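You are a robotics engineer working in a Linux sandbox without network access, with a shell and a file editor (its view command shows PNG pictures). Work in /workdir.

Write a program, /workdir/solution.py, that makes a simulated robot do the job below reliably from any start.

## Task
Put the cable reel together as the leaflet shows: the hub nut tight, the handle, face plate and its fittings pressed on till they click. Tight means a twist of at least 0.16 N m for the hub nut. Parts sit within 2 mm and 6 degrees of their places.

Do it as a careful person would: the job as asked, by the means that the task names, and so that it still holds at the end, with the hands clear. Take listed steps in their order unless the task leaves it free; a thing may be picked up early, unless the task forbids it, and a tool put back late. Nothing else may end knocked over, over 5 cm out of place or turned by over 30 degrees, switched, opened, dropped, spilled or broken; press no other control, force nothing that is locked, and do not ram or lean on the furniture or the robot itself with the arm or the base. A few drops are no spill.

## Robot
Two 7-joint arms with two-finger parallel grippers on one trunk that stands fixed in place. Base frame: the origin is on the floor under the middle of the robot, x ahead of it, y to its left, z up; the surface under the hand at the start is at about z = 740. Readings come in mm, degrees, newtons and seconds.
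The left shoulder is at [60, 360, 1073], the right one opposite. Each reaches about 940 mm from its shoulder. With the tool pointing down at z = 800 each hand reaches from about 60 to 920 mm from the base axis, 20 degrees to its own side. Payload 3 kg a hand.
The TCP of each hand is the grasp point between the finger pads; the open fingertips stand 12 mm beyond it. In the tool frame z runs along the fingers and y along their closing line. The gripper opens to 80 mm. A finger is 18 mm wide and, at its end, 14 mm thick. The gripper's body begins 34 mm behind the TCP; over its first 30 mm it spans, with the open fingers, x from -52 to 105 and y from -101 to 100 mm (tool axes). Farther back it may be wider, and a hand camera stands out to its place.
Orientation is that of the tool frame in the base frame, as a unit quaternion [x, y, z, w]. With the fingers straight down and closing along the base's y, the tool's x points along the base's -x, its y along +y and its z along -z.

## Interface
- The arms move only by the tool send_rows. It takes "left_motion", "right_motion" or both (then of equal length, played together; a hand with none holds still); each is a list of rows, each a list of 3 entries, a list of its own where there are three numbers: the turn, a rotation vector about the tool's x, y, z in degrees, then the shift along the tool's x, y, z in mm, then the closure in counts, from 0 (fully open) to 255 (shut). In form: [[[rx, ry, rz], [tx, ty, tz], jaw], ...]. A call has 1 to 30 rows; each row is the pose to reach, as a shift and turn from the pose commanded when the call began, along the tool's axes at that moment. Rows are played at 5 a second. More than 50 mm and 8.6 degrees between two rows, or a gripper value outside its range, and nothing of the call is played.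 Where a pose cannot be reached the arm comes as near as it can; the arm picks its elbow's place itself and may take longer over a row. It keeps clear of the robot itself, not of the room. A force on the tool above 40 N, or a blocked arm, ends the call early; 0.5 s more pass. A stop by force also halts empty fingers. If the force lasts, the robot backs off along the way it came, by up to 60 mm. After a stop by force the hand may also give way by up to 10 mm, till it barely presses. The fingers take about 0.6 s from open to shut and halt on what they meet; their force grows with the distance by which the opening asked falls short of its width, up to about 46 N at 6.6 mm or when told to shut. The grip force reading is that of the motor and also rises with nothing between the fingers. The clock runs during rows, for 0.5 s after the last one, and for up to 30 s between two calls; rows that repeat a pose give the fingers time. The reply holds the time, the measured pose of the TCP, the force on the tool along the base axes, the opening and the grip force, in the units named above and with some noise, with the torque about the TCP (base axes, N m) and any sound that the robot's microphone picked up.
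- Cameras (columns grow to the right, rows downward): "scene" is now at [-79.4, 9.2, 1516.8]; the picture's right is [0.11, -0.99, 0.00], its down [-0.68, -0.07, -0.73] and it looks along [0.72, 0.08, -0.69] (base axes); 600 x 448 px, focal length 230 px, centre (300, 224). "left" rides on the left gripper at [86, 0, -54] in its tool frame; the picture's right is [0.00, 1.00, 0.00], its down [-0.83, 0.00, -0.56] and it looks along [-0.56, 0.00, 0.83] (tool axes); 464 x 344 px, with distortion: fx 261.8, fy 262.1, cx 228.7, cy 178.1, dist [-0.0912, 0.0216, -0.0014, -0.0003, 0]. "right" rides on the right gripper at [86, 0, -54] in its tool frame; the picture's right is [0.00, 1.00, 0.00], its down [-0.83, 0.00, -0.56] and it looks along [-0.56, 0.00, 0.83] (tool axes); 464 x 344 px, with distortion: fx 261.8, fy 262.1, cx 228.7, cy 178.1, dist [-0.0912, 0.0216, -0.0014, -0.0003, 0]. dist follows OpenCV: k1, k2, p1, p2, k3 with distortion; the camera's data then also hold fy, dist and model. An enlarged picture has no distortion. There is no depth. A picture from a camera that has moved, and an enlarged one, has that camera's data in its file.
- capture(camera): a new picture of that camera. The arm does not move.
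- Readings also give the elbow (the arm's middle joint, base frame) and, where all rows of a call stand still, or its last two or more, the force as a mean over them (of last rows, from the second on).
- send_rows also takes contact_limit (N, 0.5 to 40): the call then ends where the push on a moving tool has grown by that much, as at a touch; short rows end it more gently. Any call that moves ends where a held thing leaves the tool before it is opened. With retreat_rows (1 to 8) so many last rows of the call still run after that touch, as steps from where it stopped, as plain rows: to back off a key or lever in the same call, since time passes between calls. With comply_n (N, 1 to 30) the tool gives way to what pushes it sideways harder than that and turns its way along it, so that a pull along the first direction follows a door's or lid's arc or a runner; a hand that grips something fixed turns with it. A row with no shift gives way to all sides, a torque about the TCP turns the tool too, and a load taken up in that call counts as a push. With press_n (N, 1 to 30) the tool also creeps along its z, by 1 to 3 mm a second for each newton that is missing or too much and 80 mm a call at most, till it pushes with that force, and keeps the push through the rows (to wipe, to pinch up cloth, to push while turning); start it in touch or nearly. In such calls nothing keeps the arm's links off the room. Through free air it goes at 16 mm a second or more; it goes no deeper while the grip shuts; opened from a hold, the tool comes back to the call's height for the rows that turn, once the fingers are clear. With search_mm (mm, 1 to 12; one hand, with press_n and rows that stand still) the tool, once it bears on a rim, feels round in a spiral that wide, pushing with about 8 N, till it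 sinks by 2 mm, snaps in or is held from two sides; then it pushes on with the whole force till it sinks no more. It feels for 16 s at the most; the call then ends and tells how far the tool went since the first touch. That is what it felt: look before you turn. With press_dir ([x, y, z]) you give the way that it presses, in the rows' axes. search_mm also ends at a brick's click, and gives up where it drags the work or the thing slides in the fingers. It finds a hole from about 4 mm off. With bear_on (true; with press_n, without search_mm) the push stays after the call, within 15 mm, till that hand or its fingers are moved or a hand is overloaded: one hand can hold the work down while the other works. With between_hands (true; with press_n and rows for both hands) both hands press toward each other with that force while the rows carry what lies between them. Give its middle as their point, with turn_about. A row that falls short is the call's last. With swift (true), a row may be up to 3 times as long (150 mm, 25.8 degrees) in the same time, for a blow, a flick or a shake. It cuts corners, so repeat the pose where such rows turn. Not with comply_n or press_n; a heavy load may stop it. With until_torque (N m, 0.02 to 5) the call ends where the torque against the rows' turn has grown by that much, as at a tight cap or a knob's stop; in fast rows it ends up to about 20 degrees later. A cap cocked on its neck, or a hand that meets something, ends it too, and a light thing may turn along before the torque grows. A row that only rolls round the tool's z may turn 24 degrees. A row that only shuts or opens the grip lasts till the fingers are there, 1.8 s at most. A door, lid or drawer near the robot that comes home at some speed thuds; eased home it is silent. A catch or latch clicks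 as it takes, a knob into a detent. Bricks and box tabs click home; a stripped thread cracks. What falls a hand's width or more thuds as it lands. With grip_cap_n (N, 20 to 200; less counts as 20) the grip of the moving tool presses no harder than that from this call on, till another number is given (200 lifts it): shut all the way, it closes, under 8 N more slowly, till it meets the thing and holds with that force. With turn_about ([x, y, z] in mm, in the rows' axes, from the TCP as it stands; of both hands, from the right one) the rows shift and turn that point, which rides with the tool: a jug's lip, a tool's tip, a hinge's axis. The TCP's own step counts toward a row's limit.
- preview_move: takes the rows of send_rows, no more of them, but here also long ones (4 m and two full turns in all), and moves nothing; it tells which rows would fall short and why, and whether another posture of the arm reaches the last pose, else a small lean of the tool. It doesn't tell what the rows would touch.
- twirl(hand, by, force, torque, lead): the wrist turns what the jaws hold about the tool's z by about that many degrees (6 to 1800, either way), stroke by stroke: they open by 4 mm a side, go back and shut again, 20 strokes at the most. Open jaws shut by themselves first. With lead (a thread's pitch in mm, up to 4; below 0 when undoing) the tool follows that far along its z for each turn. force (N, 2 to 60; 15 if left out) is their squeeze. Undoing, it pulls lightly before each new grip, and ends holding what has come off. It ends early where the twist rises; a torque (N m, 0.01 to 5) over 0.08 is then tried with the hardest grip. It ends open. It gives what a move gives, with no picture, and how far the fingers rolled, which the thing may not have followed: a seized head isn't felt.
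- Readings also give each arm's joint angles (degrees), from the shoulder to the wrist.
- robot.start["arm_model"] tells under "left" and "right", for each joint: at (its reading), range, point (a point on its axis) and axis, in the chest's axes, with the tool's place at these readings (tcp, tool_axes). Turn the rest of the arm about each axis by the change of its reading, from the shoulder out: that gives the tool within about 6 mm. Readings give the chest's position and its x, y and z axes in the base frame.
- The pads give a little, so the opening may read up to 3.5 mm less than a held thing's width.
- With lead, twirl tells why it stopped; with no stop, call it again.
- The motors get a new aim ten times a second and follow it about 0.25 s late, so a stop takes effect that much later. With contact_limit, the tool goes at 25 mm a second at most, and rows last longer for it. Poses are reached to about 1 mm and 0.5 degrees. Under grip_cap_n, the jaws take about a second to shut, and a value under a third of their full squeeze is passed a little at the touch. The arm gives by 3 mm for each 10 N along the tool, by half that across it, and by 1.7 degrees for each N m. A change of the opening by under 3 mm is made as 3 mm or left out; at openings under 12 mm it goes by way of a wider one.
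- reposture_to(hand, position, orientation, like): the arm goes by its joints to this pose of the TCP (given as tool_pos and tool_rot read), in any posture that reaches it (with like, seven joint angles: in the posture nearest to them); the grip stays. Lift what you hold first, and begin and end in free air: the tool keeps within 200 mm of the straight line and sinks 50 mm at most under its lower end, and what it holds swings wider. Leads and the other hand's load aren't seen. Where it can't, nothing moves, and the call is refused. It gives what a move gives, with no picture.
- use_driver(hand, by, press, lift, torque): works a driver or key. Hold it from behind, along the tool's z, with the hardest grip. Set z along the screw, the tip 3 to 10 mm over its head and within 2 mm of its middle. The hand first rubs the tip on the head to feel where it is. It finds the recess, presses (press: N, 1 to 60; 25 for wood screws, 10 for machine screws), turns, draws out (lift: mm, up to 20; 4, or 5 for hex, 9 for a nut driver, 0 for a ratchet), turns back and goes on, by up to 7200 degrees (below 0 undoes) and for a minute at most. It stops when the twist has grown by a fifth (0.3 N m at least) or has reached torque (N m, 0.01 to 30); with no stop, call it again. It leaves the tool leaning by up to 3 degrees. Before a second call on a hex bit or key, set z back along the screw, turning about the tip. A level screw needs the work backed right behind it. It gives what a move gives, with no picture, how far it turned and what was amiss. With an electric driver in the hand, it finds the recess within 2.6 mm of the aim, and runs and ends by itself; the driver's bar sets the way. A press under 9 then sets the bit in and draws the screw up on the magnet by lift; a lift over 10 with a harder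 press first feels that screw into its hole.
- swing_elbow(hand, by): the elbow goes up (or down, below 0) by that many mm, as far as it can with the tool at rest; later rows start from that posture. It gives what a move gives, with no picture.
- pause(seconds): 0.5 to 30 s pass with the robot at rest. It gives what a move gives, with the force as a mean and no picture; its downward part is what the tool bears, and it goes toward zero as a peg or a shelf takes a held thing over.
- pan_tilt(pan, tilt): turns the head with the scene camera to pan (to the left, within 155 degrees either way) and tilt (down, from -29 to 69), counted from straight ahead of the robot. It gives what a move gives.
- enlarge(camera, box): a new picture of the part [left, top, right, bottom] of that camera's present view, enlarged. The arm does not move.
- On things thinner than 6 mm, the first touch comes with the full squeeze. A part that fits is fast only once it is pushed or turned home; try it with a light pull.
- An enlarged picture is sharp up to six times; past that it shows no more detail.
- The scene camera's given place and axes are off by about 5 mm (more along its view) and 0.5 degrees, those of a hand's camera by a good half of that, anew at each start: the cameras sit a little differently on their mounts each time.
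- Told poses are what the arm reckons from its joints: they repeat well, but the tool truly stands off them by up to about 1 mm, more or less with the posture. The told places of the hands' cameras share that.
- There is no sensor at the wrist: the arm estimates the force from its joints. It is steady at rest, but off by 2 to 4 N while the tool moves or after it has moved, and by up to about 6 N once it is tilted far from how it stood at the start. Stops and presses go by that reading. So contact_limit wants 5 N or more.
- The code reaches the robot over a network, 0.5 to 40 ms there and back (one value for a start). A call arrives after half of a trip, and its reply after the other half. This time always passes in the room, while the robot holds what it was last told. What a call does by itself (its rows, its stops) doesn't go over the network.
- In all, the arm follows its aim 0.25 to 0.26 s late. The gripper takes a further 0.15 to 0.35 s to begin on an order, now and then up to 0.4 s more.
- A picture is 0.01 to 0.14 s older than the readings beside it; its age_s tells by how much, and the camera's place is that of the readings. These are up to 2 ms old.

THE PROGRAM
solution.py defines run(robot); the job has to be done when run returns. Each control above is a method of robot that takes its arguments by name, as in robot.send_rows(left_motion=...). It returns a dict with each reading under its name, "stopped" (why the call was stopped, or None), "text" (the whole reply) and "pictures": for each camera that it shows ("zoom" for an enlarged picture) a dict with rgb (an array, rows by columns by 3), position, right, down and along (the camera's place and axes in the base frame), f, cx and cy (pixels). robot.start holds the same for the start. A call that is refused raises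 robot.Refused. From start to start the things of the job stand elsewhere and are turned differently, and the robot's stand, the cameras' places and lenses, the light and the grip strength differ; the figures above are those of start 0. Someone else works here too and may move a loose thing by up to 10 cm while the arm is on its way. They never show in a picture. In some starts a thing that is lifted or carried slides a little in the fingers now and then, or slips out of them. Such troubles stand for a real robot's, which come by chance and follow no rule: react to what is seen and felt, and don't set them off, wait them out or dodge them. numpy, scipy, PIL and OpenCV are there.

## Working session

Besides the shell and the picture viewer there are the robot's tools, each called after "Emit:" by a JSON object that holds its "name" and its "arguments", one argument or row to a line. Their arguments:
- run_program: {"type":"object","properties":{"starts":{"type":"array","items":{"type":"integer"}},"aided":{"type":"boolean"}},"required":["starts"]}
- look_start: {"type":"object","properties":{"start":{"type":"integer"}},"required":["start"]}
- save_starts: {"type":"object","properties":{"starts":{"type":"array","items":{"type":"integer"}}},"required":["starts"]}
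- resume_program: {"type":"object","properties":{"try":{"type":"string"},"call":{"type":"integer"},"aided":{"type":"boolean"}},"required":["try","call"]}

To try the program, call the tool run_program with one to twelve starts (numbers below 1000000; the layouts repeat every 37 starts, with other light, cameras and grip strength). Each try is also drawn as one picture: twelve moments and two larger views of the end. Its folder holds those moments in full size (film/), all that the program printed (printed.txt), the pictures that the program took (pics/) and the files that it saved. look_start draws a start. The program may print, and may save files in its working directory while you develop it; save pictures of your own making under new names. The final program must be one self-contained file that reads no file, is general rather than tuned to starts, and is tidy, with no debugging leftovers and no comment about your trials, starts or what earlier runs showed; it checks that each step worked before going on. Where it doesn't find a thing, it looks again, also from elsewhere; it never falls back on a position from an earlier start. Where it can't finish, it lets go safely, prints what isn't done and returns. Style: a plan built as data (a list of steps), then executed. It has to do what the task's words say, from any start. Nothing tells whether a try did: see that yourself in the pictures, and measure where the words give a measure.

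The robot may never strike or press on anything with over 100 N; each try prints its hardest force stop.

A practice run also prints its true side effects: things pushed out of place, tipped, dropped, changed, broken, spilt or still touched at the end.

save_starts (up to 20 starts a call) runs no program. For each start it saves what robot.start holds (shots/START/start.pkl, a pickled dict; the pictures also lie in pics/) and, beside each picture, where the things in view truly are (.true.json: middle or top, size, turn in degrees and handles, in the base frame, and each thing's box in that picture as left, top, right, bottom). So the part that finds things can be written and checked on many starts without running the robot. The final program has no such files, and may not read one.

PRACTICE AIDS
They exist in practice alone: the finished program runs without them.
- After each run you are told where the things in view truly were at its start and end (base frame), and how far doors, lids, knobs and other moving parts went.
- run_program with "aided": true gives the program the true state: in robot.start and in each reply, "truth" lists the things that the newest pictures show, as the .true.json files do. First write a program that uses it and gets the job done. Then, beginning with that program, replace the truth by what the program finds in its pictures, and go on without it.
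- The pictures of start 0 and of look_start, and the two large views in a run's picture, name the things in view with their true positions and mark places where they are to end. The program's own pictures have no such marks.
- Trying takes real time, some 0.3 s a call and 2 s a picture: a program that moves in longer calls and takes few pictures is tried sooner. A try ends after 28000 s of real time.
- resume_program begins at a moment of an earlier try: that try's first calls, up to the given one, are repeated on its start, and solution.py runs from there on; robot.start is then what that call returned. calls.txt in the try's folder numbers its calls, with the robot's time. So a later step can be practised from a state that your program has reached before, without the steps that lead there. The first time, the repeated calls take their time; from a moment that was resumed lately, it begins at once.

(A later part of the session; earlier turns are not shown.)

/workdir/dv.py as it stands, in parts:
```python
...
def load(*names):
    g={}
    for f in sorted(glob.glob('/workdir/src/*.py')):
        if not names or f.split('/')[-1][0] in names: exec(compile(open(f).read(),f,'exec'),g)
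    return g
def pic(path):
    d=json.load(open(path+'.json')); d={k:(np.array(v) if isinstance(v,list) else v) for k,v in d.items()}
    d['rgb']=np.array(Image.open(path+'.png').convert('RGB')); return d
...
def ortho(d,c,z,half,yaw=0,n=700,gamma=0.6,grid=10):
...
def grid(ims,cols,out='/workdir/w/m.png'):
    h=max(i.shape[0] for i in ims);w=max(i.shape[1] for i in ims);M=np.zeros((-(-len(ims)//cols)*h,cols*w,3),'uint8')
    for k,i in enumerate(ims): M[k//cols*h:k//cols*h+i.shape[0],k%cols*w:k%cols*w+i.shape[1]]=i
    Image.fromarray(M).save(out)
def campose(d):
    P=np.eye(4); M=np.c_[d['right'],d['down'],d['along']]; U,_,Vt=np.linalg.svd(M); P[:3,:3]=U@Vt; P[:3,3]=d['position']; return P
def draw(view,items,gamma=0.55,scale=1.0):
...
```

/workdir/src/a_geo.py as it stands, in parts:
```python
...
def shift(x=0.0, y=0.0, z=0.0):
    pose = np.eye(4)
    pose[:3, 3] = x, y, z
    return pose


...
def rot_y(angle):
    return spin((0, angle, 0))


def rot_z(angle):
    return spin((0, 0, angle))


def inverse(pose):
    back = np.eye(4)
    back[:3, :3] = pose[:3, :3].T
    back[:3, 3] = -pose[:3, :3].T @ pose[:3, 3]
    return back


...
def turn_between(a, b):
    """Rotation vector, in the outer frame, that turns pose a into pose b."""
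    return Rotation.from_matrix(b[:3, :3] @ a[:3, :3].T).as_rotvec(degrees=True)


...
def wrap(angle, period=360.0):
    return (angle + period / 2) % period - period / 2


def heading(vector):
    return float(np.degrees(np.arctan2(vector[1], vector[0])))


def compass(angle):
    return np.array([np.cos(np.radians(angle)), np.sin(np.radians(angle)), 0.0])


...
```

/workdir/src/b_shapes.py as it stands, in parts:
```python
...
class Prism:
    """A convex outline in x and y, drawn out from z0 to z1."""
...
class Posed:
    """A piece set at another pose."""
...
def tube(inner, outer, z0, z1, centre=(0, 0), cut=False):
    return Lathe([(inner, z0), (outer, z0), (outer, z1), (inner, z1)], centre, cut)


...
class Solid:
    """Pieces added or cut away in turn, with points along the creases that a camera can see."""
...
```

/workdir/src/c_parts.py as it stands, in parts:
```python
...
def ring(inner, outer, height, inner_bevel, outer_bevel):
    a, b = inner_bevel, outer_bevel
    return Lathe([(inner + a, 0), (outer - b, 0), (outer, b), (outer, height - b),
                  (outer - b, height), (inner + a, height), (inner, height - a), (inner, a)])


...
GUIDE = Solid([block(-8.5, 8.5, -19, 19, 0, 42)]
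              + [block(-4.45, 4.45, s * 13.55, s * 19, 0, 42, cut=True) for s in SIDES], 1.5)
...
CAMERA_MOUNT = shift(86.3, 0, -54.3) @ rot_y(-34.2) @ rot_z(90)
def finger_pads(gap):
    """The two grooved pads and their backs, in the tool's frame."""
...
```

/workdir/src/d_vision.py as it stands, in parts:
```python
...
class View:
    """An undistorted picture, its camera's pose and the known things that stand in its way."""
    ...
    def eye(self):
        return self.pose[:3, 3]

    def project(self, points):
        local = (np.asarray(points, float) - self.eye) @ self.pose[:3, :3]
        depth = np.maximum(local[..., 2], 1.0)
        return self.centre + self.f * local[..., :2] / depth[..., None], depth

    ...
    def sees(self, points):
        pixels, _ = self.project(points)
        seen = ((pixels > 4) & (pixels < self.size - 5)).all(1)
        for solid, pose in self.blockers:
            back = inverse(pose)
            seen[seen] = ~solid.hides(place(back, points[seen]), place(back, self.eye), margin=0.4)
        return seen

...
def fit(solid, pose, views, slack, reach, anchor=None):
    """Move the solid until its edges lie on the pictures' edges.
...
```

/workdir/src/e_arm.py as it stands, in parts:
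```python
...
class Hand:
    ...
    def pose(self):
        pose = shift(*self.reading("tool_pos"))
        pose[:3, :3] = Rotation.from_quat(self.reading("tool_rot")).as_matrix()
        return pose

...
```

```bash
cd /workdir && cat > w/t.py <<'E'
import sys; sys.path.insert(0,'/workdir')
from dv import *; import pickle
g=load(); globals().update(g); np.set_printoptions(precision=2,suppress=True)
ims=[]
for st in (8,15,17,19):
    D=pickle.load(open(f'runs/018_start{st}/survey.pkl','rb'))
    for side,gap,ps in D['cal']:
        S=Solid(finger_pads(gap),0.7); vs=[View(p,CAMERA_MOUNT) for p in ps]
        fs=[fit(S,shift(*(CAMERA_MOUNT[:3,:3]@(x,y,0))),vs,[3,3,3,.3,.3,.3],2.5,anchor=np.eye(4)) for x in(-4,0,4) for y in (-4,0,4)]
        f=max(fs,key=lambda f:f.score); f=fit(S,f.pose,vs,[3,3,3,.3,.3,.3],.5,anchor=np.eye(4)); c=inverse(CAMERA_MOUNT)@inverse(f.pose)@CAMERA_MOUNT
        print(st,side,gap,c[:3,3],turn_between(np.eye(4),c),round(f.score,2))
        if (st,side) in((8,'right'),(15,'right'),(17,'left')): ims+=[draw(v,[(S,f.pose)],scale=.9) for v in vs]
grid(ims,4)
E
python w/t.py
```

```text
8 left 80.0 [0.81 2.84 2.71] [-0.01  0.45  0.16] 0.47
8 right 80.0 [-4.48  4.22 -0.77] [-0.28  0.55  0.02] 0.23
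8 left 40.0 [1.1  2.84 2.68] [0.01 0.33 0.27] 0.67
8 right 40.0 [-1.63  2.03 -5.27] [-0.33 -0.15 -0.25] 0.54
15 left 79.9 [ 0.12 -1.49 -1.03] [ 0.13  0.3  -0.05] 0.6
15 right 79.9 [ 3.88 -4.27  0.64] [0.06 0.43 0.07] 0.22
15 left 40.0 [ 0.44 -1.39 -1.24] [0.23 0.14 0.02] 0.73
15 right 40.0 [ 0.21 -1.86  8.05] [0.2  0.33 0.32] 0.6
17 left 80.0 [4.49 1.77 0.21] [ 0.15 -0.14  0.05] 0.17
17 right 80.0 [-2.14  0.89 -2.37] [ 0.19 -0.24 -0.18] 0.63
17 left 40.0 [-0.89 -2.4  -7.89] [ 0.21  0.11 -0.01] 0.67
17 right 40.0 [-2.49  0.81 -2.35] [ 0.16 -0.09 -0.26] 0.68
19 left 80.1 [-1.33  0.79 -4.62] [0.26 0.28 0.02] 0.41
19 right 80.1 [ 0.38 -2.61 -5.08] [ 0.3  -0.1   0.36] 0.53
19 left 40.0 [-0.83  0.79 -4.58] [0.27 0.06 0.14] 0.62
19 right 40.0 [ 0.05 -2.85 -4.91] [0.18 0.02 0.25] 0.66
```

```bash
cd /workdir && cat > w/t.py <<'E'
import sys; sys.path.insert(0,'/workdir')
from dv import *; import pickle
ims=[]
for r in ('018_start10','017_start4','018_start15'):
    D=pickle.load(open(f'runs/{r}/survey.pkl','rb'))
    ims+=[cv2.resize(D['scene'][0]['rgb'],(464,348)),D['views'][0][0]['rgb'],D['views'][7][0]['rgb'],D['views'][9][0]['rgb']]
grid(ims,4)
E
python w/t.py
```

```text
(no output)
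```

View /workdir/w/m.png

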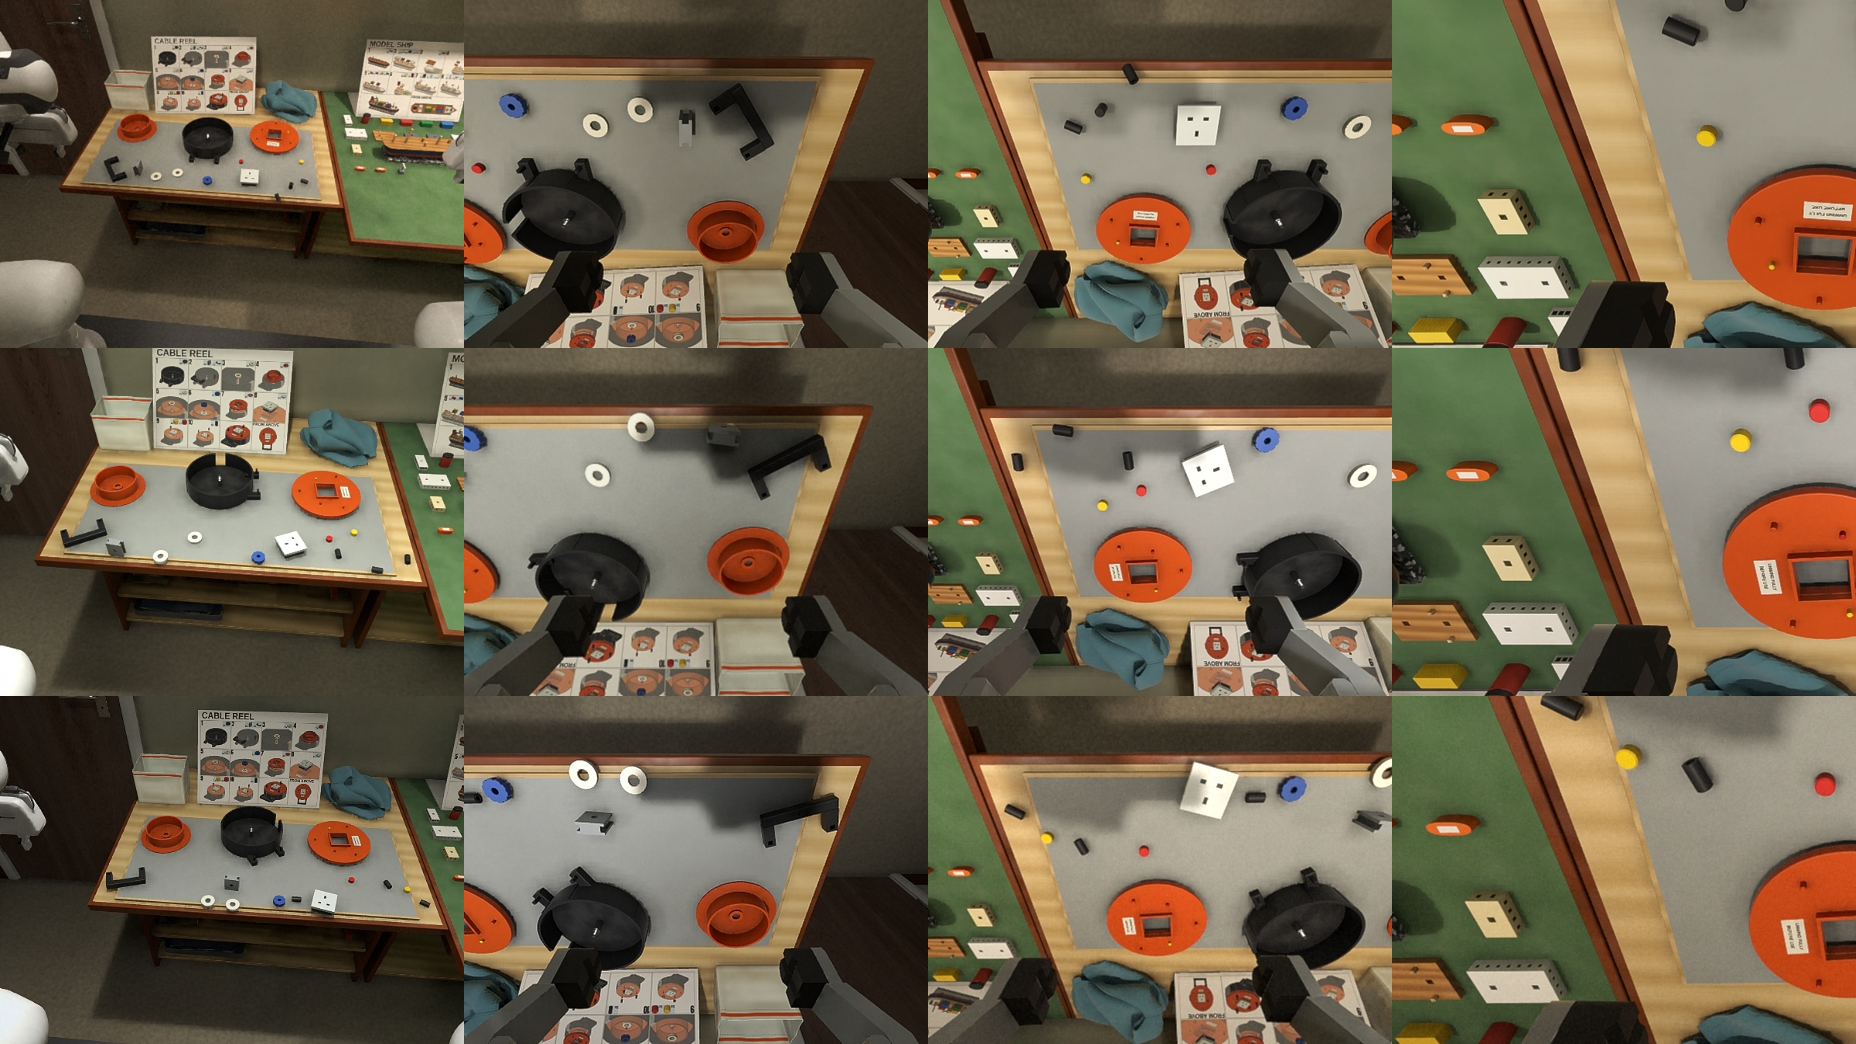

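```bash
cd /workdir && cat > w/t.py <<'E'
import sys; sys.path.insert(0,'/workdir')
from dv import *; import pickle
g=load(); globals().update(g); np.set_printoptions(precision=2,suppress=True)
def dd(p,C): return dict(rgb=p['rgb'],f=p['f'],cx=p['cx']-.5,cy=p['cy']-.5,position=C[:3,3],right=C[:3,0],down=C[:3,1],along=C[:3,2])
D=pickle.load(open('runs/017_start4/survey.pkl','rb')); ims=[]
ims.append(ortho(dd(*D['views'][8][:2]),(520,-330),749.5,60,n=464,grid=20)); ims.append(ortho(dd(*D['views'][5][:2]),(520,470),749.5,60,n=464,grid=20))
for k in (2,3): ims.append((255*(pic(f'runs/004_start11/guide{k}')['rgb']/255.)**.6).astype('uint8'))
for st in (0,3):
    D=pickle.load(open(f'runs/017_start{st}/survey.pkl','rb'))
    ims+=[(255*(p['rgb']/255.)**.6).astype('uint8') for p,C in D['close'][::2]]
grid(ims,4)
E
python w/t.py; sed -n 1,200p dims.py | head -40
```

```text
from dv import *
globals().update(load('a','b','d'))
import pickle,os
def shell(d):
    P=[tube(d['ri'],d['ro'],0,d['h']),block(70,100,-d['gap'],d['gap'],d['fl'],60,True),tube(0,d['ri'],0,d['fl']),
       stud(d['ra'],d['fl'],d['ha'],d['ba']),stud(d['rs'],d['ha'],d['hs'],d['bs'])]
    for s in (-1,1):
        P+=[block(d['rx0'],d['rx1'],s*d['gap'],s*d['ry1'],0,d['h']),block(s*d['lx0'],s*d['lx1'],d['ly0'],d['ly1'],0,d['lh']),square(s*d['px'],d['py'],d['ps'],d['lh'],d['ph'])]
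    return P
def handle(d):
    P=[block(-d['bx'],d['bx'],-25,d['by'],0,d['bh'])]
    for s in (-1,1): P+=[block(s*d['ax0'],s*d['ax1'],d['by'],d['ay'],0,d['ah']),square(s*d['hx'],d['hy'],d['hs'],0,d['ah'],True)]
    return P
def guide(d):
    return [block(-d['x'],d['x'],-d['y'],d['y'],0,d['h'])]+[block(-d['gx'],d['gx'],s*d['gy'],s*d['y'],0,d['h'],True) for s in (-1,1)]
def washer(d):
    ri,ro,h,b,c=d['ri'],d['ro'],d['h'],d['b'],d['c']
    return [Lathe([(ri+b,0),(ro-c,0),(ro,c),(ro,h-c),(ro-c,h),(ri+b,h),(ri,h-b),(ri,b)])]
def drum(d):
    return [tube(d['hole'],d['rf'],0,d['hf']),tube(d['ri'],d['ro'],d['hf'],d['h']),tube(d['hole'],d['rh'],d['hf'],d['hh'])]
def plate(d):
    P=[tube(0,d['r'],d['z'],d['h']),tube(0,d['rs'],0,d['z']),square(0,0,d['fo'],d['h'],d['fh']),square(0,0,d['fi'],0,d['fh'],True)]
    for a in (90,210,330): P.append(stud(d['pr'],d['h'],d['ph'],0.5,d['pR']*compass(a)[:2]))
    for s in (-1,1): P.append(stud(d['cr'],d['h'],d['ch'],0.5,(s*d['cx'],d['cy'])))
    P.append(block(-d['lx'],d['lx'],d['ly0'],d['ly1'],1,d['h']+0.3))
    return P
def socket(d):
    P=[square(0,0,d['w'],d['z'],d['h']),square(0,0,d['b'],0,d['z']),block(-d['ex'],d['ex'],d['ey0'],d['ey1'],d['z'],d['h'],True)]
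    for s in (-1,1): P.append(block(s*d['lx0'],s*d['lx1'],d['ly0'],d['ly1'],d['z'],d['h'],True))
    return P
def cap(d): return [stud(d['r'],0,d['h'],d['b'])]
def peg(d): return [stud(d['r'],0,d['h'],d['b']),tube(0,d['hole'],0,12,cut=True)]
def nut(d):
    b=d['b'];return [Lathe([(d['ri']+b,0),(d['r'],0),(d['r'],d['h']),(d['ri']+b,d['h']),(d['ri'],d['h']-b),(d['ri'],b)])]
def finger(d,gap):
    P=[]
    def outline(w): return [(-w,d['z0']),(w,d['z0']),(w,d['c1']),(d['c2'],d['tip']),(-d['c2'],d['tip']),(-w,d['c1'])]
    for a in (0,180):
        F=rot_z(a)@shift(0,-gap/2-d['y0'],0)@rot_x(90)
        P+=[Posed(Prism(outline(d['w']),0,d['t']),F),Posed(Prism(outline(d['w2']),d['t'],d['t2']),F)]
```

View /workdir/w/m.png

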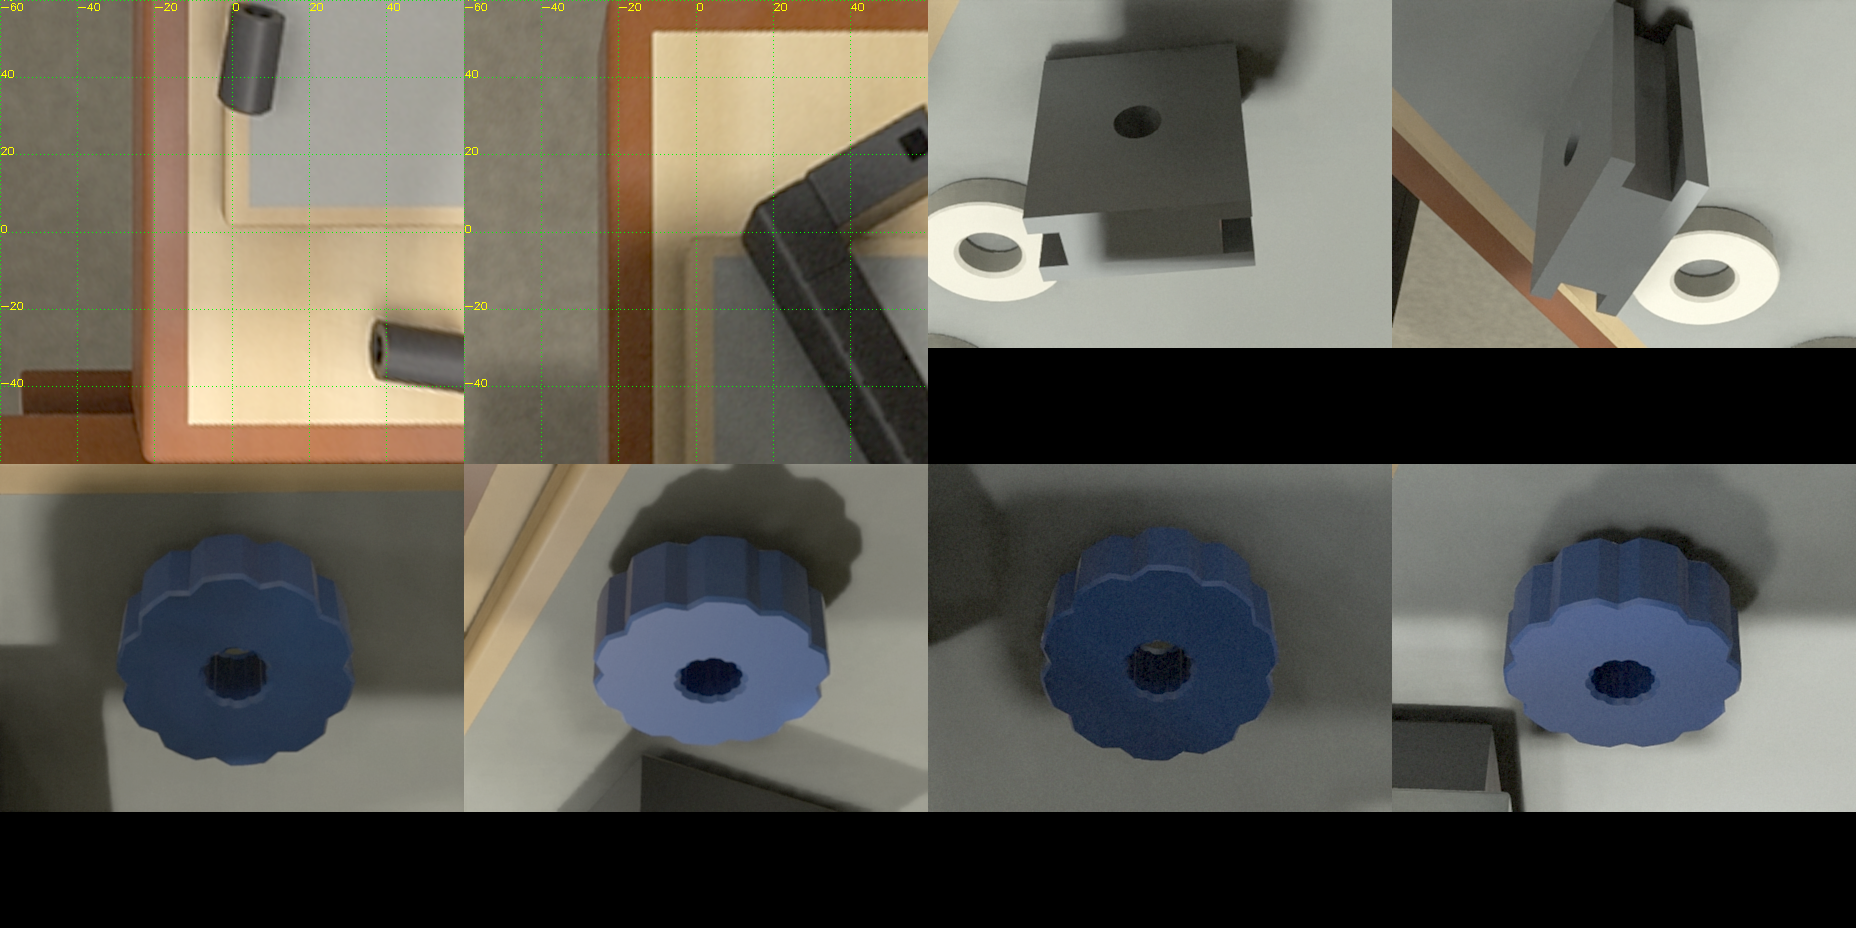

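```bash
cd /workdir && cat > w/t.py <<'E'
import sys; sys.path.insert(0,'/workdir')
from dv import *; import pickle
g=load(); globals().update(g); np.set_printoptions(precision=2,suppress=True)
def nut(z0,z1,rn,rl,rc,al=10):
    lobe=[r*compass(a)[:2] for r,a in ((6,-18),(rn,-18),(rl,-al),(rc,0),(rl,al),(rn,18),(6,18))]
    return Solid([Posed(Prism(lobe,z0,z1),rot_z(a)) for a in range(0,360,36)]+[ring(4.2,10,z1,0.8,0.01)],1.2)
sets=[]
for st in (0,3,2,7,9):
    D=pickle.load(open(f'runs/017_start{st}/survey.pkl','rb')); t=[t for t in D['truth'] if 'nut' in t['name']][0]
    if st in(0,2,9): continue
    vs=[View(p,C) for p,C in D['close']]; S=nut(2,14,14.5,15.6,15.8)
    f=max((fit(S,shift(*t['centre'][:2],749.5)@rot_z(a),vs,[4,4,.05,.05,.05,10],2) for a in (0,12,24)),key=lambda f:f.score); sets.append([vs,f.pose]); print(st,f.score,f.pose[:3,3],heading(f.pose[:3,0]),t['yaw'])
def sc(*a):
    S=nut(*a); return np.mean([fit(S,P,vs,[2,2,.02,.05,.05,5],.6).score for vs,P in sets])
x=[2,14,14.5,15.6,15.8,10]; best=sc(*x)
for step in (1,.5,.25,.1):
    for i in range(6):
        for sg in(1,-1):
            while True:
                y=list(x); y[i]+=sg*step*(1 if i in(0,1,5) else .3); s=sc(*y)
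                if s>best+1e-3: x,best=y,s
                else: break
print(np.array(x),best); S=nut(*x); ims=[draw(v,[(S,fit(S,sets[0][1],sets[0][0],[2,2,.02,.05,.05,5],.6).pose)]) for v in sets[0][0]]
vs=[]
for k in range(5):
    p=pic(f'runs/004_start11/guide{k}'); vs.append(View(p,campose(p)@shift(2.04,3.63,.53)))
P=fit(GUIDE,shift(416,223,749.5)@rot_z(126),vs,[3,3,1,.1,.1,2],3).pose; print(P[:3,3]); res=[]
for z in np.arange(17,27,.5):
    for r in (4,4.25,4.5,5):
        G=Solid(GUIDE.pieces+[Posed(tube(0,r,-8.5,8.5,cut=True),shift(z=z)@rot_y(90))],1.5); res.append((round(fit(G,P,vs[2:],[.1,.1,.1,.1,.1,.1],.5).score,3),z,r))
print(sorted(res)[-4:]); _,z,r=max(res); G=Solid(GUIDE.pieces+[Posed(tube(0,r,-8.5,8.5,cut=True),shift(z=z)@rot_y(90))],1.5)
grid(ims+[draw(vs[2],[(G,P)])],4)
E
python w/t.py
```

```text
3 0.314589601562449 [461.28  37.87 749.75] 32.22124933425005 95.0
7 0.364338034203753 [529.97  52.48 749.72] -0.03255253417228203 -154.0
[ 3.   14.25 14.2  15.97 15.5   9.15] 0.4982809206094512
[415.67 222.08 749.68]
[(0.52, np.float64(20.5), 4.5), (0.52, np.float64(21.0), 4), (0.52, np.float64(21.0), 4.25), (0.522, np.float64(20.5), 4.25)]
```

View /workdir/w/m.png

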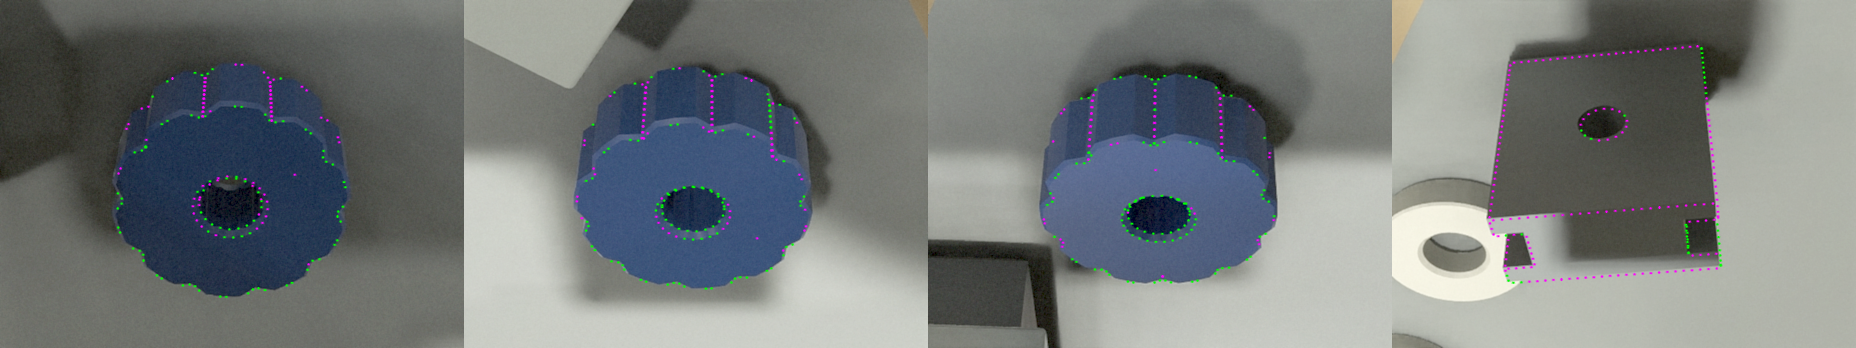

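```bash
cd /workdir && cat > w/t.py <<'E'
import sys; sys.path.insert(0,'/workdir')
from dv import *; import pickle,collections
g=load(); globals().update(g); np.set_printoptions(precision=2,suppress=True)
S=collections.defaultdict(list)
for f in sorted(glob.glob('runs/01[78]_start*/survey.pkl')):
    D=pickle.load(open(f,'rb')); b=[t for t in D['truth'] if 'board' in t['name']][0]['centre']
    pts=[]
    for t in D['truth']:
        c=np.array(t['centre']); n=t['name']
        off={'reset cap':(0,0,5),'pilot lens':(0,0,5),'hub nut':(0,10,6),'face plate':(0,75,3),'winding drum':(0,30,-14),'nylon washer':(0,12,4),'winding peg':(0,0,3),'reel shell':(0,40,-18),'lead guide':(0,0,0)}.get(n)
        if off is not None: pts.append((n,c+off))
    pts+=[('wood',np.array([b[0]+dx,b[1]+dy,740])) for dx in(-100,0,100) for dy in(-430,430)]+[('board',np.array([b[0]+dx,b[1]+dy,749.5])) for dx in(-60,) for dy in(-300,-150,150,300)]+[('trim',np.array([b[0]-199,b[1]+dy,740])) for dy in(-300,300)]
    for tag,(p,C) in (('hand',D['views'][0][:2]),('hand',D['views'][7][:2]),('scene',D['scene'])):
        v=View(p,C); hsv=cv2.cvtColor(v.smooth/255,cv2.COLOR_RGB2HSV)
        for n,c in pts:
            if tag=='scene' and n not in('wood','board'): continue
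            if v.sees(c[None])[0] and v.project(c)[0][1]<240+200*(tag=='scene'):
                u=np.round(v.project(c)[0]).astype(int); h=hsv[u[1],u[0]].copy(); h[0]=wrap(h[0]-120)+120 ; S[n+' '+tag].append(h)
for k,v in S.items(): v=np.array(v); print(f'{k:22s}',len(v),'H',np.percentile(v[:,0],[3,50,97]),'S',np.percentile(v[:,1],[3,50,90,97]),'V',np.percentile(v[:,2],[3,50,97]))
E
python w/t.py
```

```text
reel shell hand        34 H [ 25.57  41.14 172.31] S [0.03 0.1  0.15 0.16] V [0.1  0.15 0.24]
lead guide hand        18 H [ 36.01  66.54 132.56] S [0.03 0.09 0.12 0.16] V [0.17 0.48 0.76]
nylon washer hand      50 H [38.62 48.56 72.54] S [0.   0.14 0.21 0.26] V [0.42 0.84 1.  ]
winding drum hand      16 H [15.37 15.87 16.87] S [0.85 0.88 0.9  0.91] V [0.4  0.58 0.7 ]
hub nut hand           30 H [220.24 222.64 224.59] S [0.44 0.58 0.65 0.7 ] V [0.32 0.62 0.8 ]
face plate hand        34 H [15.19 17.44 20.15] S [0.83 0.87 0.9  0.92] V [0.5  0.79 0.98]
wood hand              102 H [35.98 39.09 47.65] S [0.32 0.44 0.5  0.52] V [0.2  0.74 0.93]
board hand             84 H [ 39.73  57.2  133.94] S [0.04 0.1  0.16 0.18] V [0.42 0.57 0.8 ]
trim hand              34 H [18.89 21.07 37.38] S [0.37 0.64 0.7  0.74] V [0.16 0.25 0.4 ]
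reset cap hand         20 H [2.8  3.71 5.  ] S [0.7  0.76 0.8  0.81] V [0.66 0.8  0.97]
pilot lens hand        17 H [46.05 49.94 57.24] S [0.65 0.85 0.88 0.89] V [0.73 0.83 0.99]
winding peg hand       52 H [ 26.92  40.25 159.98] S [0.02 0.11 0.26 0.35] V [0.11 0.2  0.31]
wood scene             102 H [32.46 39.03 44.48] S [0.37 0.45 0.53 0.54] V [0.15 0.76 0.96]
board scene            68 H [ 28.83  59.37 109.5 ] S [0.06 0.1  0.21 0.23] V [0.35 0.59 0.81]
```

```bash
cd /workdir && ls -la . src exp && cat build.py && wc -l src/*.py exp/*.py
```

```text
.:
total 100
drwxr-xr-x  9 agent agent  4096 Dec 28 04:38 .
drwxr-xr-x 22 root  root   4096 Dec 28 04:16 ..
-rw-r--r--  1 agent agent   414 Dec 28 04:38 build.py
-rw-r--r--  1 agent agent  8945 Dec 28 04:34 dims.py
-rw-r--r--  1 agent agent  2355 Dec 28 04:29 dv.py
drwxr-xr-x  2 agent agent  4096 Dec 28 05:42 exp
-rw-r--r--  1 agent agent  1769 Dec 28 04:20 explib.py
-rw-r--r--  1 agent agent   718 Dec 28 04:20 mont.py
drwxr-xr-x  2 agent agent  4096 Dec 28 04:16 pics
drwxr-xr-x 34 agent agent  4096 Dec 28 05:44 runs
drwxr-xr-x 22 agent agent  4096 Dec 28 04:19 shots
-rw-r--r--  1 agent agent 30322 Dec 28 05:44 solution.py
drwxr-xr-x  2 agent agent  4096 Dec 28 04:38 src
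drwxr-xr-x  3 agent agent  4096 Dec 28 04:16 start0
drwxr-xr-x  2 agent agent  4096 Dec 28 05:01 w

exp:
total 48
drwxr-xr-x 2 agent agent 4096 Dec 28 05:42 .
drwxr-xr-x 9 agent agent 4096 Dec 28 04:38 ..
-rw-r--r-- 1 agent agent 1655 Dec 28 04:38 common.py
-rw-r--r-- 1 agent agent 1843 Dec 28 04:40 e1.py
-rw-r--r-- 1 agent agent 2333 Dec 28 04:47 e2.py
-rw-r--r-- 1 agent agent 1500 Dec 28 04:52 e3.py
-rw-r--r-- 1 agent agent  557 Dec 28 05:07 e4.py
-rw-r--r-- 1 agent agent 1829 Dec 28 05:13 e5.py
-rw-r--r-- 1 agent agent 3725 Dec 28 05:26 e6.py
-rw-r--r-- 1 agent agent 1869 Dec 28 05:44 e7.py
-rw-r--r-- 1 agent agent 4816 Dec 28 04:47 sk.py

src:
total 40
drwxr-xr-x 2 agent agent 4096 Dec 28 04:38 .
drwxr-xr-x 9 agent agent 4096 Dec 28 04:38 ..
-rw-r--r-- 1 agent agent 2489 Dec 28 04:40 a_geo.py
-rw-r--r-- 1 agent agent 6824 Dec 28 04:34 b_shapes.py
-rw-r--r-- 1 agent agent 3559 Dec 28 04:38 c_parts.py
-rw-r--r-- 1 agent agent 6195 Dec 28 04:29 d_vision.py
-rw-r--r-- 1 agent agent 7727 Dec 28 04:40 e_arm.py
"""build.py [extra files...]: concatenate src (letters in env SRC) and extras into solution.py"""
import glob,sys,os
L=os.environ.get('SRC')
s=''.join(open(f).read() for f in sorted(glob.glob('/workdir/src/*.py')) if not L or os.path.basename(f)[0] in L)
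for f in sys.argv[1:]: s+='\n\n'+open(f).read()
compile(s,'solution.py','exec'); open('/workdir/solution.py','w').write(s); print(len(s.splitlines()),'lines')
  106 src/a_geo.py
  150 src/b_shapes.py
   66 src/c_parts.py
  119 src/d_vision.py
  154 src/e_arm.py
   26 exp/common.py
   22 exp/e1.py
   24 exp/e2.py
   17 exp/e3.py
    6 exp/e4.py
   20 exp/e5.py
   30 exp/e6.py
   27 exp/e7.py
   53 exp/sk.py
  820 total
```

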